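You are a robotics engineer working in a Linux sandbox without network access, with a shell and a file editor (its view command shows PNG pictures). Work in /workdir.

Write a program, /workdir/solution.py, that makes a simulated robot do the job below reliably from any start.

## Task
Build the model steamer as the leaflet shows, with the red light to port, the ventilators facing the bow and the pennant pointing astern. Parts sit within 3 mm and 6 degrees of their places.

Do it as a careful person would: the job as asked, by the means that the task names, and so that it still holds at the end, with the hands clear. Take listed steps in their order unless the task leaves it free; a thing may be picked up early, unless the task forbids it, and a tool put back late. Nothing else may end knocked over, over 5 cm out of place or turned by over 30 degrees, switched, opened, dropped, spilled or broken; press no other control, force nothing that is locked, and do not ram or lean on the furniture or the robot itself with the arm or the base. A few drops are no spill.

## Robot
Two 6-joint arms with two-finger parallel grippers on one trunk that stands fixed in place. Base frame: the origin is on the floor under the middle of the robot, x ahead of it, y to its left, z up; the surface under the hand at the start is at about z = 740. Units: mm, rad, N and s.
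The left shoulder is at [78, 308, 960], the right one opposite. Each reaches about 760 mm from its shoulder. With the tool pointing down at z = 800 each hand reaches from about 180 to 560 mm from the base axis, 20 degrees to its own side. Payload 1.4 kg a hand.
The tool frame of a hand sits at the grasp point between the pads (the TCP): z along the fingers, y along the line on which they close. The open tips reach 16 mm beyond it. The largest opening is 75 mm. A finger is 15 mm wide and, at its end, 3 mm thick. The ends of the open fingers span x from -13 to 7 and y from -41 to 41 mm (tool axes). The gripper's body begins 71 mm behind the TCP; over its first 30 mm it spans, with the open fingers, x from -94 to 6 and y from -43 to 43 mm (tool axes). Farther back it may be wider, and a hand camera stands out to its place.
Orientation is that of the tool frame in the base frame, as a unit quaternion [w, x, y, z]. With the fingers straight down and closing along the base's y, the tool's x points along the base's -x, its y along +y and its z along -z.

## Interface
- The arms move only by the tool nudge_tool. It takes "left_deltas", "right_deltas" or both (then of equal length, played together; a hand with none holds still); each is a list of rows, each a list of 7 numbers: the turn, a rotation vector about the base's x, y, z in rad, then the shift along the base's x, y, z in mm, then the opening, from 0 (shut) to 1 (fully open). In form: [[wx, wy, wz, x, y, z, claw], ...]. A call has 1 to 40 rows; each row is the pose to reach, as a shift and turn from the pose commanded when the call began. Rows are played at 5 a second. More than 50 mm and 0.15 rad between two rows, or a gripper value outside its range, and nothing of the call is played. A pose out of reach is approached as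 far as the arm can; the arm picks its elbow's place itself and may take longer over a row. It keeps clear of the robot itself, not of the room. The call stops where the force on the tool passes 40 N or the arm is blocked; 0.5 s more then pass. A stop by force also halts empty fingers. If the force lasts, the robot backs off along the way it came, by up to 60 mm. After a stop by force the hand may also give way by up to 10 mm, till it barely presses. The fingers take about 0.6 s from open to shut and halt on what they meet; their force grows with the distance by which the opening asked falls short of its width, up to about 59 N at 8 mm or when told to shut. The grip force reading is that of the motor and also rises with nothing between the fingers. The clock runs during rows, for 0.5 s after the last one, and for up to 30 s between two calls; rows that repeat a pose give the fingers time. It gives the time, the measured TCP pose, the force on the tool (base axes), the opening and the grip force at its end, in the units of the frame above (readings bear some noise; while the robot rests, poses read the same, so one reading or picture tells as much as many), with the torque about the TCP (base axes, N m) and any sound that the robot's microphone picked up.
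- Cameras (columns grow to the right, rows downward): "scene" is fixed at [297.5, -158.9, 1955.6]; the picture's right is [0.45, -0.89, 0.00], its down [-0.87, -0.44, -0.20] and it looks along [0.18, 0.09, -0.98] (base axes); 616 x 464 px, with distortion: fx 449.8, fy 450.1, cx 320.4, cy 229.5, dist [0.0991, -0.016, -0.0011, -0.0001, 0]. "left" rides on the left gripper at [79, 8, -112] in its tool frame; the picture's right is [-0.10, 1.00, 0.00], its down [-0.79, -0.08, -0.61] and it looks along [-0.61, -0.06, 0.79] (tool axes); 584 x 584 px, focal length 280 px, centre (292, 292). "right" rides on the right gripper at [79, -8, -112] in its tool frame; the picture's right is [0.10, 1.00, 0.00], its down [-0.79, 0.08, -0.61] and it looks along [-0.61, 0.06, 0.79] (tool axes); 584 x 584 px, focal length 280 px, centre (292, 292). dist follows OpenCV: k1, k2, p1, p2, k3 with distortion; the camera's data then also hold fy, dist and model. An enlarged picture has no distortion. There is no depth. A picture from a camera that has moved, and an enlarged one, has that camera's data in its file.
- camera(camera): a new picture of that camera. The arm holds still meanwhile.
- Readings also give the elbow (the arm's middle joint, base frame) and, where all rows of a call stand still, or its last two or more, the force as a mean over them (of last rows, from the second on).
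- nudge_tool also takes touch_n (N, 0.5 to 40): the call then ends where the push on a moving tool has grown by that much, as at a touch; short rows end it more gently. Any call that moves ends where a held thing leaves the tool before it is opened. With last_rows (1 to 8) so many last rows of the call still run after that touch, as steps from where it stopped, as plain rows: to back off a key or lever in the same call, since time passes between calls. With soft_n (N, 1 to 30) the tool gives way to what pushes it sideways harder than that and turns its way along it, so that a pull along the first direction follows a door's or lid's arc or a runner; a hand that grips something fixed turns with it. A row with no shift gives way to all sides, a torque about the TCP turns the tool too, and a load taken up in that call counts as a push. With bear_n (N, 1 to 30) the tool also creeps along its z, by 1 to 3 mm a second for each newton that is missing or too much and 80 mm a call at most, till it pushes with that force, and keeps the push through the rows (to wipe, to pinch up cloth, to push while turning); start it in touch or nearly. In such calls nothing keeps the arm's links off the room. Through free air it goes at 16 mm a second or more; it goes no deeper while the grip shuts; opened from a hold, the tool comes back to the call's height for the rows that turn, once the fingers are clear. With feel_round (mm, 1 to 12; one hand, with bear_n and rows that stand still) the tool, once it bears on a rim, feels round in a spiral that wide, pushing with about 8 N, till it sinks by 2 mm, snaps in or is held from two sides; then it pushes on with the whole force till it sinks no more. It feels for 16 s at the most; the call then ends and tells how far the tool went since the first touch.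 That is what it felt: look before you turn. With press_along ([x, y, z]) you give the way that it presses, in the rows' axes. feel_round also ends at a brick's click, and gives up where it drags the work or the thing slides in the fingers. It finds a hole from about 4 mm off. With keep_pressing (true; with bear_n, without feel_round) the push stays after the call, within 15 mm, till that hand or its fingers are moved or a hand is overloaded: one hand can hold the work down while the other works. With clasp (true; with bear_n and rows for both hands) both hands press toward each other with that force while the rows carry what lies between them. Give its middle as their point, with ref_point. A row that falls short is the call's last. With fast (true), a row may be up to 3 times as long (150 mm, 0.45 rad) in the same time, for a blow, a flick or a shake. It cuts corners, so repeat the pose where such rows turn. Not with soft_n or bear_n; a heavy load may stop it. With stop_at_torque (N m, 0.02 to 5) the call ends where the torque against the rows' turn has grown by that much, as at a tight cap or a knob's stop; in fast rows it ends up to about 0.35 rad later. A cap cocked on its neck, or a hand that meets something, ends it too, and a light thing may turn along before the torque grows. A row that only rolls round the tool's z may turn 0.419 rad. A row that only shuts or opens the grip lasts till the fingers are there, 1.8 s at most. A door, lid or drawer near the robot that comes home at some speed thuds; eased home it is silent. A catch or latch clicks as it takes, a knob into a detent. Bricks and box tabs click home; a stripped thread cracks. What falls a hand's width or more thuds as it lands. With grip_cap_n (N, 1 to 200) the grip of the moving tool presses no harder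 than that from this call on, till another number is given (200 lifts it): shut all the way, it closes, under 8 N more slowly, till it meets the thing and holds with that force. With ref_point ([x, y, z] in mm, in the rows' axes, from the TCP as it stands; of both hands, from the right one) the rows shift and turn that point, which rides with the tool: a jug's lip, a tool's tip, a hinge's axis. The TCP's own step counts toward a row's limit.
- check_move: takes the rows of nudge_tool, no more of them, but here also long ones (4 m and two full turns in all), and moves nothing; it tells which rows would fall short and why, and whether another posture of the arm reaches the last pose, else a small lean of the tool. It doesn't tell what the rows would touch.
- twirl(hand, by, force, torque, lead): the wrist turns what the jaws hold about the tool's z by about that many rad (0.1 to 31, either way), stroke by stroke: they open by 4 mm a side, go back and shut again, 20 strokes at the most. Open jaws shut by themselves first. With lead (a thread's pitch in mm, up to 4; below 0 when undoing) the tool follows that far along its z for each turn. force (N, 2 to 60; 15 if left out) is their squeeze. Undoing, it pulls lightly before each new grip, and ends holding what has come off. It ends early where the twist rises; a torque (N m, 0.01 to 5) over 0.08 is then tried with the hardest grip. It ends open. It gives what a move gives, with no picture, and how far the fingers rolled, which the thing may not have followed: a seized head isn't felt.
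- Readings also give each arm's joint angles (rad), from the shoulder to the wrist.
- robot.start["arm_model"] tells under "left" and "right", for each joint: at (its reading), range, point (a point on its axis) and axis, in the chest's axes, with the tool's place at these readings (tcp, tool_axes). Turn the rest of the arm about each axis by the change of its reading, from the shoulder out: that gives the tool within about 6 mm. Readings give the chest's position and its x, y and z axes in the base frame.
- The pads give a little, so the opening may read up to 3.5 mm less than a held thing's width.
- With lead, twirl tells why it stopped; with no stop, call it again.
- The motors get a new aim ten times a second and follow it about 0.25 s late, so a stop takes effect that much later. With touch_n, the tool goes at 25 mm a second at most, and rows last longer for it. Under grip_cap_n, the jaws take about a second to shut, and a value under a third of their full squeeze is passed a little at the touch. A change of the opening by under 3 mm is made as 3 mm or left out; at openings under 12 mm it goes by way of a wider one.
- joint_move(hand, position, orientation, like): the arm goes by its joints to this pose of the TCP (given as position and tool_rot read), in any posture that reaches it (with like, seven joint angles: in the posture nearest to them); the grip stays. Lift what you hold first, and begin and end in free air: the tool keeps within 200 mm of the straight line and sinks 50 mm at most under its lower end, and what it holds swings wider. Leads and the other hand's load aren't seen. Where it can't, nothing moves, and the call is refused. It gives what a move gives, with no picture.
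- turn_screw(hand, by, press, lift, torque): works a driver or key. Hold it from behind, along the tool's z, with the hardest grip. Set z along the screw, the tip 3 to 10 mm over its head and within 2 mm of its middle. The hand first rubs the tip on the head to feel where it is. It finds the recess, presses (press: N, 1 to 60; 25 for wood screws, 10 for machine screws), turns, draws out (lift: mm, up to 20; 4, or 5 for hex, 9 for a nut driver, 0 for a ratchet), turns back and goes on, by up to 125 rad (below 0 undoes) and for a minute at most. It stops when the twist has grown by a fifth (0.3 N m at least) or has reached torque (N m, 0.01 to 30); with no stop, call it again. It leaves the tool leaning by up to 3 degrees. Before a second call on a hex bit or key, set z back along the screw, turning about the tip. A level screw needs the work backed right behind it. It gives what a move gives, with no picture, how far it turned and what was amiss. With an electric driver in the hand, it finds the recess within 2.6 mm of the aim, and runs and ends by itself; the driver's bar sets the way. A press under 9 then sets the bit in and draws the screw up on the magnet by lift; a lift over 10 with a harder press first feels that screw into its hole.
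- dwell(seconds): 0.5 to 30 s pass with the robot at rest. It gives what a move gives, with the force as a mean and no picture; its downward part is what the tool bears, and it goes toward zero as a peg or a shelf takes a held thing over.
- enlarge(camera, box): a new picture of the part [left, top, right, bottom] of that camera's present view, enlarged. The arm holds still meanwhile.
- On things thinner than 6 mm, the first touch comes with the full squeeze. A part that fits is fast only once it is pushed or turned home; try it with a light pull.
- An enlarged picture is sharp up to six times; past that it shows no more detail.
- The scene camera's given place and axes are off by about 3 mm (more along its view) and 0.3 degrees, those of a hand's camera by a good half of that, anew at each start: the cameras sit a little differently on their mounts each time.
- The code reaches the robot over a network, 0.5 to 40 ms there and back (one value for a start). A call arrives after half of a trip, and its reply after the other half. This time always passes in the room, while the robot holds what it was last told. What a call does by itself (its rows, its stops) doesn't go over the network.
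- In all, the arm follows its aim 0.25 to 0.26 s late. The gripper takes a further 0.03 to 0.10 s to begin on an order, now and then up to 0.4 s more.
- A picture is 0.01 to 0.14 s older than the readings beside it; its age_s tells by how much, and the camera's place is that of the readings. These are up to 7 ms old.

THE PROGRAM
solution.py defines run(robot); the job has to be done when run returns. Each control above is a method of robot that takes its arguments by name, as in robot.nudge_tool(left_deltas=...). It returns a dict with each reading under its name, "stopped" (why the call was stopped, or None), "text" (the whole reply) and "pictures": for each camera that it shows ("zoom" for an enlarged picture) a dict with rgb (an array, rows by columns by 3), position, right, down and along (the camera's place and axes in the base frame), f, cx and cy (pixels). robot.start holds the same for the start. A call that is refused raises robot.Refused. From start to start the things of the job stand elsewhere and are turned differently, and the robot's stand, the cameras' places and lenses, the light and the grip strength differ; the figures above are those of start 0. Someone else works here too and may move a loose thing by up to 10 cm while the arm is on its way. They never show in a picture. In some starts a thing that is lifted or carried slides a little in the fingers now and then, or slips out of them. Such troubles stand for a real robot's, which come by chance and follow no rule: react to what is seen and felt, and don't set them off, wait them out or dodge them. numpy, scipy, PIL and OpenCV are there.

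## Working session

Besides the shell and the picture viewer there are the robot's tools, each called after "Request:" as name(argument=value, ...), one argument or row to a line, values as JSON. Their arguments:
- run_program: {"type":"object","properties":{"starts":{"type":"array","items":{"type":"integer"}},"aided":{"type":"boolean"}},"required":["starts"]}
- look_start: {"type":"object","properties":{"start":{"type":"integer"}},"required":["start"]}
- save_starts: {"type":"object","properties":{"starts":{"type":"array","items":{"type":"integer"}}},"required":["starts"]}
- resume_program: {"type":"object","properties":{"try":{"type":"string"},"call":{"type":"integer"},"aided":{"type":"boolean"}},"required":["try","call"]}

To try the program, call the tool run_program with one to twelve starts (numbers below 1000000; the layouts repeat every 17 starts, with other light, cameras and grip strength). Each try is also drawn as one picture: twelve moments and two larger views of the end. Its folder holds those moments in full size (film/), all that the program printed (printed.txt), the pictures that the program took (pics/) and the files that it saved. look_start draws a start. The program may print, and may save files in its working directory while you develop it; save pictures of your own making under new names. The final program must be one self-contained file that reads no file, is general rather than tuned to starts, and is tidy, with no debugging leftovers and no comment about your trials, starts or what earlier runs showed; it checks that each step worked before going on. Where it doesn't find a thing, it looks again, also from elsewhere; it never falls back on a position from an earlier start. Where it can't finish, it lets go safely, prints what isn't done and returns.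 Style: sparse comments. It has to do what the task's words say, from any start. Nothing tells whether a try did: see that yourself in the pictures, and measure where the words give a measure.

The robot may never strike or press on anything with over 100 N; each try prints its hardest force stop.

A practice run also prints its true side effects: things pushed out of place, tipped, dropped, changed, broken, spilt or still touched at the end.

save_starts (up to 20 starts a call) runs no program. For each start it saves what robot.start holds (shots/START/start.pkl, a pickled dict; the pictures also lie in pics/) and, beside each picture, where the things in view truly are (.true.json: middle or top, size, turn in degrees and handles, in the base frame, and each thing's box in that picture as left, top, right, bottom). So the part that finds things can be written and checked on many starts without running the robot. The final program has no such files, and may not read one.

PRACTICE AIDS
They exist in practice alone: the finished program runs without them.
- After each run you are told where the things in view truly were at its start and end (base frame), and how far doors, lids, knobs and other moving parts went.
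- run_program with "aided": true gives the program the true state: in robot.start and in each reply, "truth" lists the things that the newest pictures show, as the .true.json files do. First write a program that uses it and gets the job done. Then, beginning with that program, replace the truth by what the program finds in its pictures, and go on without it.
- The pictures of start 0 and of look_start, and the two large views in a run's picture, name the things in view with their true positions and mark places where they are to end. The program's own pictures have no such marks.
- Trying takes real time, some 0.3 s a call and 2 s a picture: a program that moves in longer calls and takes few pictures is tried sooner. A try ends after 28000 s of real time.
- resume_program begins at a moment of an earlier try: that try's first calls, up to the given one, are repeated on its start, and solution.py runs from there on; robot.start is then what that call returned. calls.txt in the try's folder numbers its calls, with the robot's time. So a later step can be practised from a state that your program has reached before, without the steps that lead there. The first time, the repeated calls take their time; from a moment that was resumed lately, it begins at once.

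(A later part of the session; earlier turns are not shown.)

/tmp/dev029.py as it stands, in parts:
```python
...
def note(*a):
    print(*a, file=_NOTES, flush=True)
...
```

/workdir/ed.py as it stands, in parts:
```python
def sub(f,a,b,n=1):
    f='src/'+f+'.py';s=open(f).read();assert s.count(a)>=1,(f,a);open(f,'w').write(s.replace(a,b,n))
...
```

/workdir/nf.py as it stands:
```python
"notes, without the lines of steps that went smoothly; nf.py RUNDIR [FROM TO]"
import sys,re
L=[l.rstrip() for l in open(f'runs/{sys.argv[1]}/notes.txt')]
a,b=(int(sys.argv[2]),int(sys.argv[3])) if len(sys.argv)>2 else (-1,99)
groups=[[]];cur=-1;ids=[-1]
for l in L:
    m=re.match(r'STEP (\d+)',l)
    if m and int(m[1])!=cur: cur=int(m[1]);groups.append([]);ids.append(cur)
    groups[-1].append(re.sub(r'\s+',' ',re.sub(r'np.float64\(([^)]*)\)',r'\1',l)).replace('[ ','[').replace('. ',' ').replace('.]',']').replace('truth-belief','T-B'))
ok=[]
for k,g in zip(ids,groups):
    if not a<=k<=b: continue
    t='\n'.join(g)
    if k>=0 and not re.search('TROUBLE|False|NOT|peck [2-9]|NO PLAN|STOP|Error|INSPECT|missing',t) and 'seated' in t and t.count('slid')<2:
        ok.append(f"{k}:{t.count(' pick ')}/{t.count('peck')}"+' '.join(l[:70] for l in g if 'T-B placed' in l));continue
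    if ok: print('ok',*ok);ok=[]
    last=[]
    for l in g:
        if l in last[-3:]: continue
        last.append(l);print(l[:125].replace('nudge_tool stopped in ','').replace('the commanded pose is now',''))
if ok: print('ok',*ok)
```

```bash
cd /workdir && sed -n 1560,1897p solution.py; grep -n "#D" src/*.py | cut -c1-200
```

```text
    """The indices of the best poses that differ from each other."""
    best = []
    for i in np.argsort(-scores)[:150]:
        if len(best) < keep and not (best and kind.apart(Ts[i], Ts[best]).min() < 0.4 * kind.shape.radius):
            best.append(i)
    return best


def uneven(kind, T, ground):
    return np.ptp(ground.levels[2][ground.cells(apply(T, kind.rim))]) > 2


def guesses(site, views, kind, place, ray, ground):
    """For each way of lying, the poses near a line of sight in which the kind's colours match the views best."""
    shape, yaws = kind.shape, [rz(a * DEG) for a in range(0, 360, 15)]
    groups = [[R @ rest[:3, :3] for R in yaws[:1 if kind.round and abs(rest[2, 2]) > 0.99 else None]] for rest in kind.rests]
    x, y, z = apply(inv(site.ship), place)
    for distance, outward in ((x - MAT[0], 180), (MAT[1] - x, 0), (y - MAT[2], -90), (MAT[3] - y, 90)):
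        if abs(distance) < shape.radius and z < 50:
            turn = site.ship[:3, :3] @ rz(outward * DEG)
            steepest = min(30 * DEG, 16 / shape.radius)
            groups += [[turn @ ry(k * steepest) @ turn.T @ R for R in groups[0]] for k in (0.5, 1)]
    views = best_views(views, shape, pose(place - shape.centre), 2)
    step, found, rng = 0.22 * shape.radius, [], np.random.default_rng(0)
    grid = np.array(list(itertools.product((-2, -1, 0, 1, 2), repeat=2))) * step
    level_moves = np.array(list(itertools.product((-1, 0, 1), (-1, 0, 1), [0], [0], (-1, 0, 1))))
    groups = [(Rs, level_moves) for Rs in groups]
    if place[2] > MAT_TOP + 50 or site.surveys > 1 and uneven(kind, pose(place - shape.centre), ground):
        groups += [(Rotation.random(200, rng).as_matrix(), np.r_[np.zeros((1, 5)), rng.normal(0, (1, 1, 2, 2, 2), (70, 5))])]
    for Rs, moves in groups if views else []:
        height = apply(laid(kind, np.array(Rs[:1]), place[:2], ground)[0], shape.centre)[2]
        middle = place + ray * (height - place[2]) / ray[2]
        Rs, places = np.repeat(Rs, len(grid), 0), np.tile(middle[:2] + grid, (len(Rs), 1))
        for size, keep, samples in ((0.5, 6, 80), (0.3, 4, 250), (0.2, 3, 400), (0.1, 3, 400), (0, 2, 400)):
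            Ts = laid(kind, Rs, places, ground)
            scores = sum(view.match(shape, Ts, slice(0, samples))[0] for view in views)
            best = distinct(kind, Ts, scores, keep)
            turns = Rotation.from_rotvec(moves[:, 2:] * size * 15 * DEG).as_matrix()
            Rs, places = (turns @ Rs[best, None]).reshape(-1, 3, 3), (places[best, None] + moves[:, :2] * size * step).reshape(-1, 2)
        found += [(scores[i] + 1e9 * (not found), Ts[i]) for i in best]
    return [T for score, T in sorted(found, key=lambda guess: -guess[0])[:7] if score > 0]


def leaning_in(socket, toward, share=1.0):
    """The motion by which the thin flagstaff falls against the rim of a mast's hole; toward the rack's corners it leans farther."""
    lean = share * math.atan((0.28 if socket[2, 3] < MAT_TOP + 30 else 0.15) / np.abs(rz(toward)[:, 0] @ socket[:3, :2]).max())
    return twist(np.r_[rz(toward)[:, 1] * lean, 0, 0, 0], socket[:3, 3] + 11.5 * UP)


def standing(site, views, name, near=None):
    """Poses of a part on the pegs or in the holes that take it."""
    kind, found = site.kinds[name], []
    spins = [pose(R=rz(a * DEG)) for a in range(0, 360, 360 if kind.round else 180 if kind.pegs_apart else 15)]
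    for socket, lead, owner in site.sockets(name):
        shown = best_views(views, kind.shape, socket, 2) if near is None else views if norm((socket[:3, 3] - near)[:2]) < 35 else []
        if shown:
            shares = () if name != 'flagstaff' else (0.25,) if name == owner else (0.25, 0.5, 1)
            leans = [leaning_in(socket, yaw_of(socket) + a * DEG, share) for share in shares for a in np.arange(0, 360, 5 / share)]
            Ts = np.array([lean @ socket @ spin for lean in [np.eye(4), *leans] for spin in spins])
            scores = sum(view.match(kind.shape, Ts, slice(0, 400))[0] for view in shown)
            found += [Ts[i] for i in distinct(kind, Ts, scores, 4) if scores[i] > 0]
    return found


class Find:
    """A pose of a part, refined on the views, and how well they bear it out."""

    def __init__(self, site, views, name, T):
        shape = site.kinds[name].shape
        self.name, self.score, self.sure, self.likely, self.T = name, -np.inf, False, False, T
        views, blockers = best_views(views, shape, T, 3), site.blockers()
        if not views:
            return
        middle = apply(T, shape.centre)
        self.T = align([view.pic for view in views], [(shape, T)], middle, spread((4, 4, 10), (4, 4, 1.5)), blockers,
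                       np.clip(shape.radius / 5, 3.5, 9), most=150, finest=3 / views[0].scale).move @ T
        sums = []
        for view in views:
            fit = align([view.pic], [(shape, self.T)], middle, spread(0.3, 0.7), blockers, 0, most=150, finest=max(0.5, 2.5 / view.scale))
            eye, T = view.pic.T[:3, 3], fit.move @ self.T
            own = np.flatnonzero(unhidden(eye, apply(T, shape.skin[:400]), [(shape, T, 0.0)]))
            shown = own[unhidden(eye, apply(T, shape.skin[own]), blockers)]
            areas = np.r_[view.match(shape, T[None], shown, True)[:2]], view.match(shape, T[None], own)[2]
            sums.append([*np.r_[areas] * shape.patch * max(1, len(shape.skin) / 400), fit.count * fit.support, fit.count])
        good, seen, whole, hits, count = np.array(sums).T
        self.colour, self.support = good.sum() / max(seen.sum(), 1), hits.sum() / max(count.sum(), 1)
        self.score = (good.sum() + 0.3 * seen.sum()) * self.support * (1 + 0.25 * self.T[2, 2])
        self.shown, least = min(1, (seen / np.maximum(whole, 1)).max()), min(0.1, 0.72 - self.support)
        self.likely = self.colour > least - 0.1 and self.support > 0.3
        self.sure = self.colour > least and self.support > 0.42 and self.shown > 0.5 and (self.colour + self.support) * self.shown ** 0.5 > 0.75


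def refined(site, views, name, starts):
    """Finds from these poses; one that lies upside down is also tried upright."""
    finds, flip = [Find(site, views, name, T) for T in starts], twist(np.r_[math.pi, 0, 0, 0, 0, 0], site.kinds[name].shape.centre)
    return finds + [Find(site, views, name, find.T @ flip) for find in finds if find.likely and find.T[2, 2] < -0.9]


def places(views, kind, ground):
    """Where the kind's colours gather, first the plainest places and those on which most views agree: the place and the line of sight."""
    seeds = [(strength * view.scale ** 0.15, k, view.pic.rays(uv)) for k, view in enumerate(views) for strength, uv in view.seeds(kind)]
    seeds = sorted(seeds, key=lambda seed: -seed[0])[:150]
    eyes = np.array([view.pic.T[:3, 3] for view in views])
    spots = np.array([ground.hit(eyes[k], ray, min(kind.shape.centre[2], 20)) for _, k, ray in seeds])
    votes = []
    for spot, (strength, k, _) in zip(spots, seeds):
        others = {tuple(eyes[j].round(-1)): s for s, j, ray in seeds[::-1] if norm(eyes[j] - eyes[k]) > 30
                  and norm(np.cross(unit(ray), spot - eyes[j])) < 0.5 * kind.shape.radius + 5}
        votes.append(strength + 0.5 * sum(sorted(others.values())[-2:]))
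    ranks = np.minimum(np.argsort(np.argsort(votes)[::-1]), 3 * np.arange(len(votes)) + 1.5)
    return [(spots[i], seeds[i][2]) for i in np.argsort(ranks)]


def candidates(site, views, name, ground, tried):
    """Finds of a part at its sockets, where it was, and at four more of the places that show its colours."""
    kind, most = site.kinds[name], len(tried) + 4
    starts = standing(site, views, name) + [part.T for part in site.former if part.name == name]
    for place, ray in places(views, kind, ground):
        aloft = place[2] > MAT_TOP + 70 and name not in site.handled
        if len(tried) < most and not aloft and all(norm(place - other) > 0.7 * kind.shape.radius + 5 for other in tried):
            tried.append(place)
            starts += guesses(site, views, kind, place, ray, ground)
    return refined(site, views, name, [T for T in starts if name in site.handled or apply(T, kind.rim)[:, 2].min() < MAT_TOP + 40])


def discover(site, views, names):
    """Finds parts of these names in the views, the most evident first, and adds them to the site; gives the doubtful finds."""
    names, tried, doubtful = list(names), {name: [] for name in names}, []
    ground = site.room(surveyed=True)
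    for view in views:
        view.cover([(p.shape, p.T) for p in site.lying()])
    for wanted in (BIG, *[set(names)] * 4):
        finds = [find for name in sorted(set(names) & set(wanted)) for find in candidates(site, views, name, ground, tried[name])]
        while any(find.sure for find in finds):
            best = max(finds, key=lambda find: (find.sure, find.score))
            part = Part(best.name, site.kinds[best.name], best.T)
            if part.middle()[2] > MAT_TOP + MAIN_DECK and part.name not in RACK_HOLES:
                part.witness = [view.pic for view in best_views([view for view in views if view.scale > 1.2], part.shape, part.T, 2)]
            site.parts.append(part)
            names.remove(best.name)
            for view in views:
                view.cover([(part.shape, part.T)])
            finds = [find for find in finds if find is not best and find.name in names and find.likely]
            near = [norm(find.T[:3, 3] - part.T[:3, 3]) < 2 * part.shape.radius + 60 for find in finds]
            finds = [Find(site, views, find.name, find.T) if again else find for find, again in zip(finds, near)]
        doubtful += [find for find in finds if find.likely]
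    return sorted([find for find in doubtful if find.name in names], key=lambda find: -find.score)


# ---------------------------------------------------------------- choosing the hand, the grasp and where to change grasp

BACK = 45.0
HOVER = 22.0


class Station:
    """A pose in which a part can stay, how far it slides into it, and the cost of each arm and grasp there."""

    def __init__(self, T, lead=0.0, toll=0.0, step=None):
        self.T, self.lead, self.toll, self.step = T, lead, toll, step
        self.drop = 0.0 if step is None or LEAFLET[step][0] == 'flagstaff' else np.clip(lead - 5, 0, 8)
        self.after = self
        self.exact, self.cost, self.turn, self.free = False, None, None, None


class Stop:
    """The part's pose at one end of a move, and how wide the hand opens there."""

    def __init__(self, part, station, grasps, arm, g):
        self.station, self.turn, self.free = station, part.kind.same[station.turn[arm, g]], station.free[arm, g]
        self.T, self.cost = station.T @ self.turn, station.cost[arm, g]
        self.opening = np.clip(grasps.width[g] + np.clip(self.free + 1.5, 4, 18), 13, OPEN)


class Move:
    def __init__(self, site, part, grasps, arm, g, start, goal, cost):
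        self.part, self.arm, self.grasp, self.width, self.cost = part, site.arms[arm], grasps.T[g], grasps.width[g], cost
        self.start, self.goal = (Stop(part, station, grasps, arm, g) for station in (start, goal))


def reach_cost(site, arm, Ts, station):
    """How awkward these tool poses are, with the ways to them along the fingers and from above."""
    spare = leeway(arm.solve(Ts))
    ok = spare > 1.5
    near = Ts[ok]
    back, raised = near @ pose((0, 0, -BACK)), arm.solve(pose((0, 0, station.lead + HOVER / 2)) @ near)
    least = np.min([spare[ok], leeway(arm.solve(back)) + 1, leeway(raised) + 1], 0)
    camera = near[:, 2, :3] @ arm.mount[:3, 3]
    from_trunk = site.hand.from_trunk(back)
    cost = np.full(spare.shape, np.inf)
    cost[ok] = np.where((least > 1.5) & (from_trunk > 0), 1 + near[:, 2, 2], np.inf)
    wishes = ((12, least, 6), (80, camera, 60), (30, from_trunk, 25), (66, np.nan_to_num(raised[:, 2]) / DEG, 10 if station.lead > 5 else 24))
    cost[ok] += sum((np.maximum(0, wanted - have) / unit) ** 2 for wanted, have, unit in wishes)
    return cost


def rate(site, part, station, grasps, room=None):
    """Fills in a station's costs; without the room, only the table or the mat counts as an obstacle."""
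    Ts = (station.T @ part.kind.same)[:, None] @ grasps.T
    floor = MAT_TOP - MAT_THICK if room else min(MAT_TOP, apply(station.T, part.shape.points)[:, 2].min())
    widths, free = np.ceil(grasps.width / 2) * 2, np.zeros(Ts.shape[:2])
    for width in np.unique(widths):
        some = Ts[:, widths == width]
        free[:, widths == width] = 3 * ((some[..., 2, :3] @ site.hand.corners(width + 2).T).min(-1) + some[..., 2, 3] + station.drop - floor)
    free[(part.kind.same[:, 2, 2] < 0) & (station.step is not None)] = 0
    costs = np.full((2, *free.shape), np.inf)
    for arm, cost in zip(site.arms, costs):
        cost[free > 1] = reach_cost(site, arm, Ts[free > 1], station)
    for width in np.unique(widths) if room else ():
        for back in (0, 15, BACK):
            wanted = np.isfinite(costs.min(0)) & (widths == width) & (free > 0.4)
            some = pose((0, 0, station.drop)) @ Ts[wanted] @ pose((0, 0, -back))
            free[wanted] = np.minimum(free[wanted], 0.1 * back + room.clearance(some, site.hand.points(width + 2), 3))
    costs += np.where(free > 0.4, (np.maximum(0, 12 - free) / 3.5) ** 2 + 4 * (free < 1), np.inf)
    if part.kind.spins and station.step is not None:
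        costs += 10 * grasps.snagging(site.hand, part.shape, station.drop + 3)
    for arm, cost in zip(site.arms, costs) if room else ():
        cost[np.isfinite(cost)] += np.where(room.above(arm.limb(arm.solve(Ts[np.isfinite(cost)]))) > 0, 0, np.inf)
    station.cost, station.turn, station.exact = costs.min(1), costs.argmin(1), room is not None
    station.free = free[station.turn, np.arange(len(widths))]


def free_spots(site, kind, room, T, raised):
    """Stations where the part can lie as in the pose T, on the table or raised on the ship: the roomiest, well apart."""
    X, Y = (np.mgrid[-190:191:5.0, -30:1:5.0] if raised else np.mgrid[-480:481:15.0, -270:10:15.0]).reshape(2, -1)
    middle = apply(T, kind.mass_centre) * (1, 1, 0)
    places = apply(site.ship, np.c_[X, Y, 0 * X]) * (1, 1, 0)
    points = thinned(apply(T, kind.rim) * (1, 1, 0), kind.shape.radius / 6) - middle
    core = np.vstack([points * min(1.3, 0.3 + 14 / kind.shape.radius), box(-8, 8, -8, 8, 0, 0)])
    under = room.heights.ravel()[room.cells(places[:, None] + core)]
    places[:, 2] = under.max(1)
    places = places[(np.ptp(under, axis=1) < 0.5) & ((places[:, 2] > MAT_TOP + 1) == raised) & (places[:, 2] < MAT_TOP + 110)]
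    if not len(places):
        return []
    spare = room.clearance(np.array([pose(place + UP) for place in places]), points, 100)
    others = norm(places[:, None] - [p.middle() for p in site.parts], axis=2)
    spare += (spare > 19) * np.minimum(np.sort(others, 1)[:, 1], 90) / 5
    found = []
    for i in np.argsort(-spare):
        if spare[i] > 7 and len(found) < 12 and all(norm(places[i, :2] - other.T[:2, 3]) > 75 for other in found):
            found.append(Station(shifted(T, places[i] - middle), 0, ((38 - spare[i]) / 20) ** 2 + 4 * raised))
    return found


def stopovers(site, part, room, thorough):
    """Places where a part can be set down and taken again."""
    kind, found = part.kind, []
    turns = [pose(R=rz(a * DEG)) for a in range(0, 360, 30)]
    own = turns[:max(1, 12 // len(kind.same))]
    for T, lead, name in site.sockets(part.name) if kind.round or not kind.pegs_apart else []:
        if all(norm((T - other.T)[:2, 3]) > 8 for other in site.lying(part)):
            stations = [Station(T @ turn, lead, (name != part.name) + (T[2, 3] > MAT_TOP + 30)) for turn in own]
            found += [other for station in stations for other in (leant(station, T) if part.name == 'flagstaff' != name else [station])]
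    for k, rest in enumerate(kind.rests):
        tipping, on_end = kind.tipping(rest), abs(rest[2, 2]) > 0.99
        if (tipping < 10 * DEG and (on_end or not kind.round)) or (k and part.T[2, 2] > 0.75 and not thorough):
            continue
        for T in [turn @ rest for turn in (own if on_end else turns)]:
            spots = free_spots(site, kind, room, T, False)
            spots += free_spots(site, kind, room, T, True) if thorough and not k else []
            for station in spots:
                station.toll += 3 * bool(k)
                rocks = thorough and tipping > 15 * DEG and (on_end or not kind.round) and station.T[2, 3] < MAT_TOP + 60
                found += [station, *(tipped(site, kind, station, tipping) if rocks else [])]
    return found


def tipped(site, kind, station, tipping):
    """Stations at which the part is let go on its edge, so that it rocks down onto its face."""
    found = []
    radials = [math.atan2(*(station.T[:3, 3] - arm.foot[:3, 3])[1::-1]) for arm in site.arms]
    ways = [a + b for a in radials for b in (0, math.pi)]
    if not kind.round:
        side = min(station.T[:3, :2].T, key=lambda axis: abs(axis[2]))
        ways = [math.atan2(side[1], side[0]) + k * math.pi / 2 for k in range(4)]
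    for way in ways:
        move = twist(np.r_[rz(way)[:, 1] * min(0.6 * tipping, 22 * DEG), 0, 0, 0], station.T[:3, 3])
        rise = apply(station.T, kind.shape.points)[:, 2].min() - apply(move @ station.T, kind.shape.points)[:, 2].min()
        found.append(Station(shifted(move @ station.T, UP * rise), 0, station.toll + 3))
        found[-1].after = station
    return found


def leant(station, socket):
    """Stations at which the flagstaff is let go askew in a wider hole, so that it falls into a chosen corner; and those corners."""
    found = []
    for corner in yaw_of(socket) + np.arange(45, 360, 90) * DEG:
        if math.cos(corner - yaw_of(station.T)) > 0.2:
            askew = Station(twist(np.r_[rz(corner)[:, 1] * 6 * DEG, 0, 0, 0], socket[:3, 3]) @ station.T, station.lead, station.toll)
            askew.after = Station(leaning_in(socket, corner) @ station.T, station.lead, np.inf)
            found += [askew, askew.after]
    return found


def lead_of(site, part):
    """How far a part has to rise to come free."""
    rises = [T[2, 3] + lead - part.T[2, 3] for T, lead, _ in site.sockets(part.name) if norm((T - part.T)[:2, 3]) < 6]
    return max([0, *rises]) + 3


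def cheapest(site, part, start, seat, stations, grasps, room, toll):
    """The first leg of the cheapest way from start to seat: where it ends, the arm and grasp, and the whole cost."""
    stations = [seat, *stations]
    after = [stations.index(station.after) for station in stations]
    tolls = np.array([toll + station.toll for station in stations])
    for _ in range(80):
        costs = np.array([station.cost for station in stations])
        value = np.r_[0, np.full(len(stations) - 1, np.inf)]
        for _ in range(4):
            onward = costs + value[:, None, None] + grasps.cost
            value[1:] = ((costs + onward.min(0)).min((1, 2))[after] + tolls)[1:]
        chain, here = [], start
        while here is not seat and len(chain) < 5:
            total = here.cost + onward
            k, *index = np.unravel_index(total.argmin(), total.shape)
            chain.append((stations[k], index, total.min()))
            here = stations[k].after
        rough = {end for station, _, _ in chain for end in (station, station.after) if not end.exact}
        if np.isinf(chain[0][2]):
            break
        if not rough:
            return chain[0]
        for station in rough:
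            rate(site, part, station, grasps, room)
    return None


def departure(site, part, room):
    """The grasps for a part and its present station; for a part in hand, that grasp is the only one there."""
    grasps, start = site.grasps(part), Station(part.T, lead_of(site, part))
    for k, arm in enumerate(site.arms):
        if arm.held is part:
            own = in_hand(arm)
            grasps = Grasps(own + list(zip(grasps.T, grasps.width, grasps.cost)))
            size = (2, len(grasps.cost))
            start.cost, start.turn, start.free = np.full(size, np.inf), np.zeros(size, int), np.zeros(size)
            start.cost[k, :len(own)] = 0
            return grasps, start
src/g_site.py:29:        watch(self)  #D
src/g_site.py:139:        note('  travel lack', round(lack, 1), len(via)) if lack > 2 else 0  #D
src/h_find.py:102:        note('  lost?', round(fit.support, 2), round(surprise), round(again[0].support, 2))  #D
src/h_find.py:108:    mark('orient', support=fit.support, count=fit.count, surprise=surprise, good=good)  #D
src/h_find.py:109:    note('  orient', round(fit.support, 2), fit.count, round(surprise), good) if surprise > 25 or not good and fit.count > 40 else 0  #D
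src/h_find.py:129:    note('fingers', arm.hand, round(fit.support, 2), arm.error[arm.MOUNT][3:])  #D
src/i_search.py:261:            part.find = best  #D
src/k_act.py:21:    mark('carrier', hand=arm.hand, support=fit.support, count=fit.count, x=motion(fit.move, point))  #D
src/k_act.py:86:    mark('refit', name=part.name, sure=best.sure, fits=[(f.support, f.count, o[3]) for f, o in zip(fits, options)], support=fit.support)  #D
src/k_act.py:88:        note('  refit', best.sure, round(fit.support, 2), fit.count)  #D
src/k_act.py:116:        fit.odds = odds  #D
src/k_act.py:161:        mark('aside', name=arm.held.name, support=side.support, count=side.count, x=motion(side.move, T[:3, 3]), overruled=fit is not fits[0])  #D
src/k_act.py:163:    x = motion(fit.move, apply(arm.pose(), (0, 0, 8))); R = arm.pose()[:3, :3]  #D
src/k_act.py:164:    mark('held', name=arm.held.name, support=fit.support, count=fit.count, x=np.r_[R.T @ x[:3] / DEG, R.T @ x[3:]], odds=fit.odds, first=firm.support)  #D
src/k_act.py:166:        note('  held?', round(fit.support, 2), fit.count)  #D
src/k_act.py:208:    truth(site, part, 'lying')  #D
src/k_act.py:214:        note('  changed', gap(planned, T) / (DEG, DEG, DEG, 1, 1, 1))  #D
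src/k_act.py:231:    mark('pick', name=part.name, off=np.r_[off[:3] / DEG, off[3:]], width=arm.width, expected=move.width, lean=T[2, 1])  #D
src/k_act.py:233:        note('  width', arm.width)  #D
src/k_act.py:314:        n = site.robot.n  #D
src/k_act.py:317:        e0, n = gap(goal, arm.pose() @ arm.grip), site.robot.n - n  #D
src/k_act.py:318:        truth(site, move.part, 'hover', arm)  #D
src/k_act.py:320:        e1 = gap(goal, arm.pose() @ arm.grip)  #D
src/k_act.py:321:        mark('peck', name=move.part.name, step=station.step, attempt=attempt, lead=lead, aside=search.best(), landing=landing, e0=e0, e1=e1, trims=n, q=arm.q, goal=goal)  #D
src/k_act.py:322:        note(f'  peck {attempt} n{n} lead {lead} land', landing.round(1), 'rot', (e0[:3] / DEG).round(1), f'h {e0[5]:.0f} ->', e1[3:].round(1))  #D
src/k_act.py:329:            e3 = gap(goal, arm.pose() @ arm.grip)  #D
src/k_act.py:332:            note(f'  in drop {station.drop} h {e3[5]:.1f} seen', (gap(goal, arm.pose() @ arm.grip) / (DEG, DEG, DEG, 1, 1, 1)).round(1))  #D
src/k_act.py:362:    mark('seated', name=part.name, step=step, support=fit.support, count=fit.count, off=off, cams=[pic.T for pic in pics], T=T)  #D
src/k_act.py:363:    note(f'  seated {part.name} sup {fit.support:.2f} n {fit.count} v{len(pics)}', (off / (DEG, DEG, DEG, 1, 1, 1)).round(1))  #D
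src/k_act.py:373:    note('  NOT home') if part.step is None else 0  #D
src/k_act.py:389:    note('  from above', apply(inv(site.ship), part.T[:3, 3]), f'lean {tilt_of(part.T) / DEG:.0f} yaw {yaw_of(inv(site.ship) @ part.T) / DEG:.0f}', site.robot.n)  #D
src/k_act.py:401:        note('  slid', gap(grip, arm.grip) / (DEG, DEG, DEG, 1, 1, 1))  #D
src/k_act.py:417:        truth(site, part, 'placed')  #D
src/l_job.py:16:        note('ship', ship[:3, 3], round(yaw_of(ship) / DEG, 1), round(support, 2))  #D
src/l_job.py:77:            note('  kept', part.name, part in site.former, part.middle())  #D
src/l_job.py:79:    note('survey: missing', missing(site)); survey_truth(site)  #D
src/l_job.py:95:    note('look_around: missing', missing(site))  #D
src/l_job.py:126:        note('TROUBLE', site.robot.n, trouble if not isinstance(trouble, ValueError) else traceback.format_exc())  #D
src/l_job.py:158:    note('STEP', step, 'n', site.robot.n, 'hold' if move.arm.held else 'pick', describe(site, move))  #D
src/l_job.py:183:            note('NO PLAN', name)  #D
src/l_job.py:201:                note('INSPECT: off', part.name)  #D
```

```bash
cd /workdir && python3 - <<'E'
from ed import sub
sub('l_job',"except (Trouble, site.robot.Refused, ValueError) as trouble:","except (Trouble, site.robot.Refused, ValueError):")
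sub('l_job',"        note('TROUBLE', site.robot.n, trouble if","        trouble = __import__('sys').exc_info()[1]  #D\n        note('TROUBLE', site.robot.n, trouble if")
E
cat build.py; cat lint.py | head -30; python3 build.py && python3 lint.py; sed -n 120,130p src/l_job.py
```

```text
import sys,glob
tail=sys.argv[1] if len(sys.argv)>1 else None
s=''.join(open(f).read() for f in sorted(glob.glob('src/[a-y]_*.py')))
if tail=='final': s=''.join(l for l in s.splitlines(True) if not l.rstrip().endswith('#D'))
else: s+='\n'+open('src/zdev.py').read()+'\n'+(open(tail).read() if tail else '')
compile(s,'solution.py','exec')
open('solution.py','w').write(s)
print(len(s.splitlines()),'lines')
import ast,builtins,sys,symtable
src=open('solution.py').read();top=symtable.symtable(src,'s','exec')
defined={s.get_name() for s in top.get_symbols() if s.is_assigned() or s.is_imported() or s.is_namespace()}|set(dir(builtins))
used=set()
def walk(t):
    for s in t.get_symbols():
        if s.is_global() and s.is_referenced():
            used.add(s.get_name())
            if s.get_name() not in defined: print('undefined',s.get_name(),'in',t.get_name())
        if t.get_type()=='function' and s.is_local() and s.is_assigned() and not s.is_referenced() and not s.is_parameter() and s.get_name()!='_' and len(sys.argv)>1:
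            if not any(s.get_name() in [x.get_name() for x in c.get_symbols()] for c in t.get_children()): print('unused local',s.get_name(),t.get_name())
    for c in t.get_children(): walk(c)
walk(top)
if len(sys.argv)>1:
    print('unused',[n for n in defined-set(dir(builtins))-used])
    tree=ast.parse(src);attrs={n.attr for n in ast.walk(tree) if isinstance(n,ast.Attribute) and isinstance(n.ctx,ast.Load)}
    print('unused methods',[f.name for c in tree.body if isinstance(c,ast.ClassDef) for f in c.body if isinstance(f,ast.FunctionDef) and f.name not in attrs and f.name!='__init__'])
    print('unused attrs',{n.attr for n in ast.walk(tree) if isinstance(n,ast.Attribute) and isinstance(n.ctx,ast.Store)}-attrs)
    print('long lines',[i+1 for i,l in enumerate(src.splitlines()) if len(l)>130])
2717 lines
def attempt(site, action, *arguments):
    """Tells whether an action went through."""
    try:
        action(site, *arguments)
        return True
    except (Trouble, site.robot.Refused, ValueError):
        trouble = __import__('sys').exc_info()[1]  #D
        note('TROUBLE', site.robot.n, trouble if not isinstance(trouble, ValueError) else traceback.format_exc())  #D
        steady(site)
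        return False
```

Request:
run_program(
  starts=[137,138,139,140,141,142],
  aided=false,
)

```text
start 137: the program ran to its end; ended at 1160 s after 771 calls; force stops 0; side effects: none; picture: runs/030_start137/film.png
truly, at the start (base frame, mm): long saloon middle [360.0, 255.0, 764.0], turned -90.0 degrees; boat deck middle [440.0, -310.0, 768.0], turned -90.0 degrees; wheelhouse middle [400.0, 397.0, 759.0], turned -159.0 degrees; stern cabin middle [445.0, 235.0, 761.0], turned -90.0 degrees; funnel middle [633.0, 397.0, 774.0], turned -130.0 degrees; brass binnacle middle [319.0, 86.0, 760.0], turned 112.0 degrees; capstan middle [466.0, 167.0, 759.0], turned -66.0 degrees; red side light middle [446.0, -136.0, 759.0], turned 146.0 degrees; cowl ventilator middle [587.0, -303.0, 772.0], turned 96.0 degrees; lifeboat middle [380.0, 133.0, 761.0], turned -52.0 degrees; hatch cover middle [468.0, -82.0, 758.0], turned -69.0 degrees; green side light middle [565.0, -456.0, 749.0], turned 94.0 degrees; cowl ventilator middle [597.0, -373.0, 772.0], turned 1.0 degrees; lifeboat middle [380.0, 40.0, 761.0], turned 102.0 degrees; hatch cover middle [324.0, -94.0, 758.0], turned -39.0 degrees; foremast middle [340.0, -260.0, 826.0], turned -90.0 degrees
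truly, at the end (base frame, mm): long saloon middle [580.0, -25.0, 849.0], turned -90.0 degrees; boat deck middle [580.0, -25.0, 881.0], turned -90.0 degrees; wheelhouse middle [579.0, -88.0, 887.0], turned 90.0 degrees; stern cabin middle [580.0, 148.0, 846.0], turned -89.0 degrees; funnel middle [580.0, -39.0, 917.0], turned -127.0 degrees; brass binnacle middle [579.0, -88.0, 908.0], turned 29.0 degrees; capstan middle [580.0, -208.0, 844.0], turned -158.0 degrees; red side light middle [621.0, -97.0, 877.0], turned 40.0 degrees; cowl ventilator middle [618.0, -47.0, 890.0], turned -92.0 degrees; lifeboat middle [542.0, 22.0, 879.0], turned -90.0 degrees; hatch cover middle [580.0, 88.0, 843.0], turned -90.0 degrees; green side light middle [539.0, -97.0, 877.0], turned 93.0 degrees; cowl ventilator middle [542.0, -47.0, 890.0], turned -90.0 degrees; lifeboat middle [618.0, 22.0, 879.0], turned 89.0 degrees; hatch cover middle [580.0, -138.0, 843.0], turned -90.0 degrees; foremast middle [580.0, -175.0, 889.0], turned 95.0 degrees
The steamer is built.
calls 771 pics 418 t 1160.3 cpu 235 MB 421

start 138: the program ran to its end; ended at 1293 s after 862 calls; force stops 0; side effects: none; picture: runs/030_start138/film.png
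truly, at the start (base frame, mm): long saloon middle [360.0, 255.0, 764.0], turned -90.0 degrees; boat deck middle [452.0, -382.0, 768.0], turned -83.0 degrees; wheelhouse middle [475.0, 325.0, 769.0], turned 153.0 degrees; stern cabin middle [449.0, -104.0, 761.0], turned 73.0 degrees; funnel middle [631.0, 337.0, 784.0], turned -50.0 degrees; brass binnacle middle [634.0, 246.0, 760.0], turned 108.0 degrees; capstan middle [551.0, 234.0, 759.0], turned 46.0 degrees; red side light middle [591.0, -283.0, 759.0], turned -145.0 degrees; cowl ventilator middle [537.0, -305.0, 772.0], turned 180.0 degrees; lifeboat middle [366.0, -102.0, 761.0], turned 63.0 degrees; hatch cover middle [441.0, -205.0, 758.0], turned 72.0 degrees; green side light middle [337.0, -483.0, 749.0], turned -36.0 degrees; cowl ventilator middle [581.0, -361.0, 772.0], turned 97.0 degrees; lifeboat middle [355.0, 0.0, 761.0], turned -90.0 degrees; hatch cover middle [380.0, 113.0, 758.0], turned -59.0 degrees; foremast middle [340.0, -260.0, 826.0], turned -90.0 degrees
truly, at the end (base frame, mm): long saloon middle [580.0, -25.0, 849.0], turned -90.0 degrees; boat deck middle [580.0, -25.0, 881.0], turned -90.0 degrees; wheelhouse middle [580.0, -88.0, 887.0], turned 90.0 degrees; stern cabin middle [580.0, 148.0, 846.0], turned 90.0 degrees; funnel middle [580.0, -39.0, 917.0], turned -41.0 degrees; brass binnacle middle [580.0, -88.0, 908.0], turned 163.0 degrees; capstan middle [580.0, -208.0, 844.0], turned -72.0 degrees; red side light middle [621.0, -97.0, 877.0], turned 160.0 degrees; cowl ventilator middle [618.0, -48.0, 890.0], turned -89.0 degrees; lifeboat middle [618.0, 21.0, 879.0], turned 90.0 degrees; hatch cover middle [580.0, -138.0, 843.0], turned 90.0 degrees; green side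 light middle [539.0, -97.0, 877.0], turned 86.0 degrees; cowl ventilator middle [542.0, -47.0, 890.0], turned -90.0 degrees; lifeboat middle [542.0, 22.0, 879.0], turned -90.0 degrees; hatch cover middle [580.0, 88.0, 843.0], turned -90.0 degrees; foremast middle [580.0, -175.0, 889.0], turned 30.0 degrees
The steamer is built.
calls 862 pics 446 t 1293.3 cpu 266 MB 425

start 139: the program ran to its end; ended at 1377 s after 875 calls; force stops 0; side effects: none; picture: runs/030_start139/film.png
truly, at the start (base frame, mm): long saloon middle [380.0, 228.0, 764.0], turned -139.0 degrees; boat deck middle [440.0, -360.0, 768.0], turned -90.0 degrees; wheelhouse middle [442.0, 353.0, 759.0], turned -57.0 degrees; stern cabin middle [489.0, 112.0, 761.0], turned -95.0 degrees; funnel middle [679.0, 335.0, 774.0], turned 44.0 degrees; brass binnacle middle [559.0, 191.0, 760.0], turned 164.0 degrees; capstan middle [641.0, 201.0, 759.0], turned 93.0 degrees; red side light middle [431.0, -225.0, 759.0], turned 151.0 degrees; cowl ventilator middle [564.0, -414.0, 772.0], turned 40.0 degrees; lifeboat middle [321.0, -164.0, 761.0], turned -34.0 degrees; hatch cover middle [480.0, -176.0, 758.0], turned -145.0 degrees; green side light middle [591.0, -448.0, 759.0], turned -92.0 degrees; cowl ventilator middle [521.0, -433.0, 772.0], turned -164.0 degrees; lifeboat middle [378.0, -36.0, 761.0], turned 160.0 degrees; hatch cover middle [397.0, -162.0, 758.0], turned -71.0 degrees; foremast middle [340.0, -310.0, 826.0], turned -90.0 degrees
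truly, at the end (base frame, mm): long saloon middle [580.0, -75.0, 849.0], turned -90.0 degrees; boat deck middle [580.0, -75.0, 881.0], turned -90.0 degrees; wheelhouse middle [580.0, -138.0, 887.0], turned 90.0 degrees; stern cabin middle [580.0, 98.0, 846.0], turned -90.0 degrees; funnel middle [580.0, -89.0, 917.0], turned -26.0 degrees; brass binnacle middle [581.0, -138.0, 908.0], turned 89.0 degrees; capstan middle [580.0, -258.0, 844.0], turned 61.0 degrees; red side light middle [621.0, -147.0, 877.0], turned 53.0 degrees; cowl ventilator middle [542.0, -98.0, 890.0], turned -89.0 degrees; lifeboat middle [542.0, -28.0, 879.0], turned 91.0 degrees; hatch cover middle [580.0, -188.0, 843.0], turned 90.0 degrees; green side light middle [539.0, -147.0, 877.0], turned -118.0 degrees; cowl ventilator middle [618.0, -98.0, 890.0], turned -92.0 degrees; lifeboat middle [618.0, -29.0, 879.0], turned 91.0 degrees; hatch cover middle [580.0, 38.0, 843.0], turned -90.0 degrees; foremast middle [580.0, -225.0, 889.0], turned 105.0 degrees
The steamer is built.
calls 875 pics 444 t 1376.5 cpu 267 MB 429

start 140: the program ran to its end; ended at 1193 s after 789 calls; force stops 0; side effects: none; picture: runs/030_start140/film.png
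truly, at the start (base frame, mm): long saloon middle [360.0, 305.0, 764.0], turned -90.0 degrees; boat deck middle [450.0, -322.0, 768.0], turned 91.0 degrees; wheelhouse middle [504.0, 503.0, 759.0], turned -85.0 degrees; stern cabin middle [440.0, 261.0, 761.0], turned -88.0 degrees; funnel middle [747.0, 427.0, 774.0], turned -156.0 degrees; brass binnacle middle [429.0, 301.0, 760.0], turned 106.0 degrees; capstan middle [560.0, 300.0, 759.0], turned 39.0 degrees; red side light middle [402.0, -150.0, 759.0], turned 20.0 degrees; cowl ventilator middle [562.0, -233.0, 772.0], turned -170.0 degrees; lifeboat middle [336.0, 158.0, 761.0], turned -102.0 degrees; hatch cover middle [459.0, -59.0, 758.0], turned -71.0 degrees; green side light middle [549.0, -431.0, 749.0], turned -3.0 degrees; cowl ventilator middle [556.0, -338.0, 772.0], turned -31.0 degrees; lifeboat middle [391.0, 153.0, 761.0], turned 81.0 degrees; hatch cover middle [361.0, 20.0, 758.0], turned 128.0 degrees; foremast middle [340.0, -210.0, 826.0], turned -90.0 degrees
truly, at the end (base frame, mm): long saloon middle [580.0, 25.0, 849.0], turned -90.0 degrees; boat deck middle [580.0, 25.0, 881.0], turned -90.0 degrees; wheelhouse middle [581.0, -38.0, 887.0], turned -90.0 degrees; stern cabin middle [580.0, 198.0, 846.0], turned -90.0 degrees; funnel middle [580.0, 11.0, 917.0], turned 155.0 degrees; brass binnacle middle [581.0, -38.0, 908.0], turned 56.0 degrees; capstan middle [580.0, -158.0, 844.0], turned -94.0 degrees; red side light middle [621.0, -47.0, 877.0], turned 4.0 degrees; cowl ventilator middle [618.0, 3.0, 890.0], turned -91.0 degrees; lifeboat middle [542.0, 71.0, 879.0], turned -90.0 degrees; hatch cover middle [580.0, -88.0, 843.0], turned -90.0 degrees; green side light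 middle [540.0, -48.0, 877.0], turned -70.0 degrees; cowl ventilator middle [542.0, 2.0, 890.0], turned -90.0 degrees; lifeboat middle [618.0, 72.0, 879.0], turned 91.0 degrees; hatch cover middle [580.0, 138.0, 843.0], turned 90.0 degrees; foremast middle [580.0, -125.0, 889.0], turned 41.0 degrees
The steamer is built.
calls 789 pics 431 t 1192.6 cpu 262 MB 424

start 141: the program ran to its end; ended at 1165 s after 767 calls; force stops 0; side effects: none; picture: runs/030_start141/film.png
truly, at the start (base frame, mm): long saloon middle [360.0, 305.0, 764.0], turned -90.0 degrees; boat deck middle [435.0, -289.0, 768.0], turned 74.0 degrees; wheelhouse middle [448.0, 443.0, 759.0], turned -63.0 degrees; stern cabin middle [486.0, 214.0, 761.0], turned -174.0 degrees; funnel middle [735.0, 339.0, 774.0], turned -31.0 degrees; brass binnacle middle [424.0, 240.0, 760.0], turned -28.0 degrees; capstan middle [637.0, 275.0, 759.0], turned 49.0 degrees; red side light middle [463.0, -149.0, 759.0], turned -122.0 degrees; cowl ventilator middle [547.0, -277.0, 772.0], turned -36.0 degrees; lifeboat middle [387.0, 131.0, 761.0], turned 135.0 degrees; hatch cover middle [427.0, -67.0, 758.0], turned 139.0 degrees; green side light middle [668.0, -407.0, 749.0], turned 66.0 degrees; cowl ventilator middle [604.0, -336.0, 772.0], turned -148.0 degrees; lifeboat middle [361.0, 0.0, 761.0], turned 173.0 degrees; hatch cover middle [614.0, -241.0, 758.0], turned -149.0 degrees; foremast middle [340.0, -210.0, 826.0], turned -90.0 degrees
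truly, at the end (base frame, mm): long saloon middle [580.0, 25.0, 849.0], turned -90.0 degrees; boat deck middle [580.0, 25.0, 881.0], turned -90.0 degrees; wheelhouse middle [580.0, -38.0, 887.0], turned -91.0 degrees; stern cabin middle [580.0, 198.0, 846.0], turned -90.0 degrees; funnel middle [580.0, 11.0, 917.0], turned -75.0 degrees; brass binnacle middle [580.0, -37.0, 908.0], turned -77.0 degrees; capstan middle [580.0, -158.0, 844.0], turned 106.0 degrees; red side light middle [620.0, -47.0, 877.0], turned 141.0 degrees; cowl ventilator middle [542.0, 3.0, 890.0], turned -90.0 degrees; lifeboat middle [542.0, 73.0, 879.0], turned 90.0 degrees; hatch cover middle [580.0, 138.0, 843.0], turned 90.0 degrees; green side light middle [538.0, -46.0, 877.0], turned 72.0 degrees; cowl ventilator middle [618.0, 3.0, 890.0], turned -92.0 degrees; lifeboat middle [618.0, 72.0, 879.0], turned -90.0 degrees; hatch cover middle [580.0, -88.0, 843.0], turned 90.0 degrees; foremast middle [580.0, -125.0, 889.0], turned -36.0 degrees
The steamer is built.
calls 767 pics 425 t 1164.5 cpu 257 MB 418

start 142: the program ran to its end; ended at 1324 s after 852 calls; force stops 0; side effects: none; picture: runs/030_start142/film.png
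truly, at the start (base frame, mm): long saloon middle [360.0, 205.0, 764.0], turned -90.0 degrees; boat deck middle [440.0, -360.0, 768.0], turned -90.0 degrees; wheelhouse middle [479.0, 391.0, 759.0], turned 136.0 degrees; stern cabin middle [386.0, 29.0, 761.0], turned 32.0 degrees; funnel middle [736.0, 257.0, 774.0], turned 17.0 degrees; brass binnacle middle [563.0, 222.0, 760.0], turned 160.0 degrees; capstan middle [629.0, 193.0, 759.0], turned 142.0 degrees; red side light middle [616.0, -333.0, 759.0], turned 54.0 degrees; cowl ventilator middle [511.0, -340.0, 772.0], turned 92.0 degrees; lifeboat middle [462.0, 113.0, 761.0], turned -65.0 degrees; hatch cover middle [434.0, -163.0, 758.0], turned -95.0 degrees; green side light middle [692.0, -425.0, 749.0], turned -39.0 degrees; cowl ventilator middle [514.0, -408.0, 772.0], turned -37.0 degrees; lifeboat middle [363.0, -128.0, 761.0], turned -62.0 degrees; hatch cover middle [369.0, -214.0, 758.0], turned 32.0 degrees; foremast middle [340.0, -310.0, 826.0], turned -90.0 degrees
truly, at the end (base frame, mm): long saloon middle [580.0, -75.0, 849.0], turned -90.0 degrees; boat deck middle [580.0, -75.0, 881.0], turned -90.0 degrees; wheelhouse middle [580.0, -138.0, 887.0], turned 90.0 degrees; stern cabin middle [580.0, 98.0, 846.0], turned 90.0 degrees; funnel middle [580.0, -89.0, 917.0], turned 3.0 degrees; brass binnacle middle [580.0, -138.0, 908.0], turned 146.0 degrees; capstan middle [580.0, -258.0, 844.0], turned 92.0 degrees; red side light middle [621.0, -147.0, 877.0], turned 34.0 degrees; cowl ventilator middle [542.0, -98.0, 890.0], turned -88.0 degrees; lifeboat middle [618.0, -28.0, 879.0], turned -90.0 degrees; hatch cover middle [580.0, -188.0, 843.0], turned -90.0 degrees; green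 side light middle [539.0, -147.0, 877.0], turned -43.0 degrees; cowl ventilator middle [618.0, -98.0, 890.0], turned -92.0 degrees; lifeboat middle [542.0, -28.0, 879.0], turned -90.0 degrees; hatch cover middle [580.0, 38.0, 843.0], turned 90.0 degrees; foremast middle [580.0, -225.0, 889.0], turned 73.0 degrees
The steamer is built.
calls 852 pics 443 t 1323.8 cpu 251 MB 422
```

```bash
cd /workdir && for n in 137 138 139 140 141 142; do echo "== $n"; python3 nf.py 030_start$n | cut -c1-150 | grep -v "^ship\|^fingers" | head -60; done
```

```text
== 137
survey: missing []
ok 0:1/1 1:1/1 2:2/1 3:1/1 4:1/1 5:1/1 6:2/1 7:2/2 8:1/1 9:1/1 10:1/1 11:1/1 12:1/1 13:1/1 14:1/1 15:1/1 16:1/1 17:2/2 18:2/1
== 138
survey: missing []
ok 0:1/1 1:1/1
STEP 2 n 109 pick wheelhouse l w30 t6>6 ln0 e78/128 fr20/20 c6 ->[-210 -225 0]t0
STEP 2 n 120 hold wheelhouse l w30 t6>6 ln-0 e128/128 fr20/20 c0 ->[-210 -225 0]t0
STEP 2 n 129 pick wheelhouse r w30 t36>36 ln0 e76/68 fr20/20 c2
STEP 2 n 139 hold wheelhouse r w30 t36>36 ln-1 e67/67 fr11/11 c1
 peck 0 n2 lead 10 land [0.5 -0.1] rot [-0.3 -0.6 1 ] h 21 -> [4.8 1.3 9.8]
 peck 1 n3 lead 10 land [-0.2 0.1] rot [-0.2 0 0.4] h 19 -> [4.1 0.6 9.5]
 peck 2 n5 lead 10 land [-0.2 0.1] rot [0.1 -0.1 -0.1] h 17 -> [-0.1 -0.8 1.4]
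 in drop 0.0 h 1.4 seen [-0.8 1.2 0.2 -0.1 -0.5 1.2]
 seated wheelhouse sup 0.76 n 327 v2 [-0.1 -0.2 0.4 0.1 -0.1 0.1]
ok 3:1/1 4:1/2 5:1/1 6:1/1 7:2/1 8:1/1 9:1/1 10:1/1 11:2/1 12:1/1 13:1/1 14:1/1 15:1/1 16:1/1
STEP 17 n 662 pick flagstaff r w6 t14>15 ln6 e120/103 fr20/20 c18 ->[230 -240 0]t6
STEP 17 n 672 hold flagstaff r w6 t15>15 ln6 e102/102 fr20/20 c0 ->[230 -240 0]t6
 peck 0 n2 lead 20 land [-0.4 -0.2] rot [-0.1 -1 -0.2] h 26 -> [-4.5 -1.9 8.8]
 in drop 0.0 h -0.4 seen [-0 -0 0.3 -2.1 -0.4 -0.5]
 from above [229.84 -243.07 0.39] lean 17 yaw 108 694
STEP 17 n 695 pick flagstaff l w6 t57>66 ln0 e79/122 fr20/4 c13
STEP 17 n 706 hold flagstaff l w6 t66>66 ln0 e122/122 fr4/4 c8
 peck 0 n2 lead 22 land [0.2 0.1] rot [0.5 -0.3 0.2] h 30 -> [-0.5 -0 12.4]
 in drop 0.0 h -0.3 seen [0.8 -0.6 -0.5 0.3 0.6 -1 ]
 from above [-208.14 0.02 62.58] lean 0 yaw 175 727
 seated flagstaff sup 0.88 n 314 v2 [-0.2 0.2 -5.1 0 0.3 -0.1]
 NOT home
STEP 17 n 729 pick flagstaff l w6 t66>66 ln0 e69/82 fr6/5 c12
 seated flagstaff sup 0.76 n 519 v2 [-0.2 0.2 -5.1 0.1 0.1 -0.3]
STEP 17 n 743 hold flagstaff l w6 t67>67 ln0 e85/85 fr7/7 c5
 peck 0 n4 lead 22 land [0.6 0.2] rot [-1.3 -0.7 -0 ] h 29 -> [-0.5 1.1 9.3]
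 in drop 0.0 h -0.1 seen [-0.3 -0.3 -0.3 0.4 -0 -0.2]
 from above [-207.9 -0.04 62.56] lean 1 yaw 180 766
 seated flagstaff sup 0.90 n 323 v2 [-1.5 0.2 -0.3 -0.1 -0.1 -0.1]
ok 18:2/1
== 139
survey: missing []
ok 0:1/1 1:2/1 2:2/1 3:1/1 4:1/1 5:1/1 6:2/2 7:2/1 8:1/1 9:1/1 10:2/1 11:2/1 12:1/2 13:2/2 14:1/2 15:1/1 16:1/1 17:2/2 18:2/1
== 140
survey: missing []
ok 0:1/1 1:2/1 2:1/1 3:1/1 4:1/1 5:1/1 6:1/1 7:1/1 8:2/1 9:1/1
STEP 10 n 384 pick binnacle l w15 t55>54 ln0 e126/71 fr12/12 c5
 refit False 0.01 218
TROUBLE 387 the binnacle is not where it was
look_around: missing []
STEP 10 n 396 pick binnacle l w15 t48>48 ln0 e99/58 fr11/8 c9
STEP 10 n 405 hold binnacle l w14 t50>50 ln1 e62/62 fr12/12 c3
 peck 0 n1 lead 8 land [0.1 -0.2] rot [-0.4 -0.4 0.2] h 18 -> [1.4 -0.8 -0.3]
 in drop 0.0 h -0.3 seen [-0.1 0.7 -0 1.2 -0.5 -0.4]
 seated binnacle sup 0.69 n 232 v2 [-0.3 0.2 -1.2 0.3 -0.2 0.2]
ok 11:2/1 12:1/2
STEP 13 n 511 pick hatch cover r w47 t48>48 ln-6 e86/51 fr12/12 c10
STEP 13 n 521 hold hatch cover r w47 t49>49 ln-9 e59/59 fr12/12 c4
 slid [2.45 -4.58 -2.05 -0.07 -0.68 0.4 ]
STEP 13 n 526 hold hatch cover r w46 t44>44 ln-6 e48/48 fr12/12 c7
 slid [0.09 3.25 -0.36 0.11 0.44 0.67]
STEP 13 n 530 hold hatch cover r w46 t47>47 ln-6 e49/49 fr12/12 c7
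 peck 0 n1 lead 6.6 land [0.2 -0.1] rot [0.8 -0.3 -0.1] h 13 -> [-0 0.7 1.3]
 in drop 0.0 h 1.3 seen [0.1 0.9 -0.2 0.1 -0.3 0.8]
 seated hatch cover sup 0.63 n 431 v2 [0.1 -0 0.1 -0.3 0.2 0.5]
ok 14:1/1 15:1/1 16:1/1 17:2/3 18:1/1
== 141
survey: missing []
ok 0:1/1 1:2/1 2:1/1 3:1/1 4:1/1 5:1/1 6:1/1 7:1/1 8:1/1 9:1/1 10:1/1 11:2/1 12:1/1 13:2/1 14:1/1 15:1/1 16:1/1 17:2/2 18:2/1
== 142
survey: missing []
ok 0:2/1 1:1/1 2:2/1 3:1/1 4:1/1 5:1/1 6:2/1 7:2/1 8:1/1 9:1/1
STEP 10 n 414 pick binnacle l w15 t17>18 ln0 e63/68 fr10/12 c8 ->[-45 -135 0]t0
STEP 10 n 424 hold binnacle l w15 t20>20 ln0 e67/67 fr10/10 c0 ->[-45 -135 0]t0
STEP 10 n 432 pick binnacle r w15 t36>36 ln0 e103/67 fr9/12 c3
STEP 10 n 441 hold binnacle r w15 t34>34 ln-1 e63/63 fr12/12 c2
 peck 0 n1 lead 8 land [-0.2 -0 ] rot [0.6 0.4 0.5] h 18 -> [4.4 0.6 8.2]
 peck 1 n4 lead 8 land [1 -0.1] rot [1.5 1.2 -1.1] h 15 -> [4.7 0.7 8 ]
 peck 2 n4 lead 8 land [-0.8 0 ] rot [1.6 1.6 -0.8] h 18 -> [-0.5 -0.4 1.6]
 in drop 3 h 1.6 seen [0.8 3.4 -1.1 -1 -0.3 0.9]
 seated binnacle sup 0.79 n 226 v2 [0.2 -0.1 -1 -0.3 -0.3 0.3]
ok 11:2/1 12:1/1 13:1/2 14:1/2 15:1/1 16:1/1 17:2/2 18:2/1
```

```bash
cd /workdir && ls runs/030_start137/pics | wc -l; ls runs/030_start137/pics | tail -12; tail -50 runs/030_start137/calls.txt | cut -c1-110; cat t80.py
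```

```text
842
815_zoom.json
815_zoom.png
816_zoom.json
816_zoom.png
817_zoom.json
817_zoom.png
818_zoom.json
818_zoom.png
819_zoom.json
819_zoom.png
820_zoom.json
820_zoom.png
722 1116.5 s camera
723 1116.5 s enlarge
724 1117.3 s enlarge
725 1118.9 s nudge_tool
726 1122.0 s nudge_tool
727 1122.0 s camera
728 1122.1 s enlarge
729 1123.1 s enlarge
730 1126.8 s nudge_tool
731 1128.3 s nudge_tool
732 1131.8 s nudge_tool
733 1131.9 s camera
734 1131.9 s enlarge
735 1133.0 s camera
736 1133.1 s enlarge
737 1134.5 s enlarge
738 1134.6 s enlarge
739 1134.9 s enlarge
740 1134.9 s enlarge
741 1135.2 s enlarge
742 1135.2 s enlarge
743 1135.5 s enlarge
744 1135.6 s enlarge
745 1136.0 s enlarge
746 1136.0 s enlarge
747 1140.5 s nudge_tool
748 1144.3 s nudge_tool
749 1144.3 s camera
750 1144.3 s enlarge
751 1145.5 s camera
752 1145.6 s enlarge
753 1147.0 s enlarge
754 1147.1 s enlarge
755 1147.7 s enlarge
756 1147.8 s enlarge
757 1148.3 s enlarge
758 1148.4 s enlarge
759 1148.6 s enlarge
760 1148.7 s enlarge
761 1148.9 s enlarge
762 1148.9 s enlarge
763 1149.1 s enlarge
764 1149.2 s enlarge
765 1149.4 s enlarge
766 1149.5 s enlarge
767 1149.7 s enlarge
768 1149.8 s enlarge
769 1154.8 s nudge_tool
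770 1155.7 s nudge_tool
771 1160.3 s nudge_tool
"raw pictures: t80 SIZE COLS RUN:N,N,.. ..."
from dev import *
ims=[]
for a in sys.argv[3:]:
    run,ns=a.split(':');log={e['n']:e for e in loadlog('runs/'+run) if e.get('file')}
    for n in ns.split(','):
        im=cv2.imread(log[int(n)]['file']);im=im if log[int(n)]['kw']['camera']=='scene' else im[::-1,::-1]
        im=cv2.resize((255*(im/255.)**.8).astype('u1'),(int(sys.argv[1]),)*2,interpolation=cv2.INTER_AREA);cv2.putText(im,f'{run[-2:]}:{n}',(5,22),0,.7,(0,255,255),2);ims.append(im)
mont(ims,int(sys.argv[2]),'v/m.png',1.0)
```

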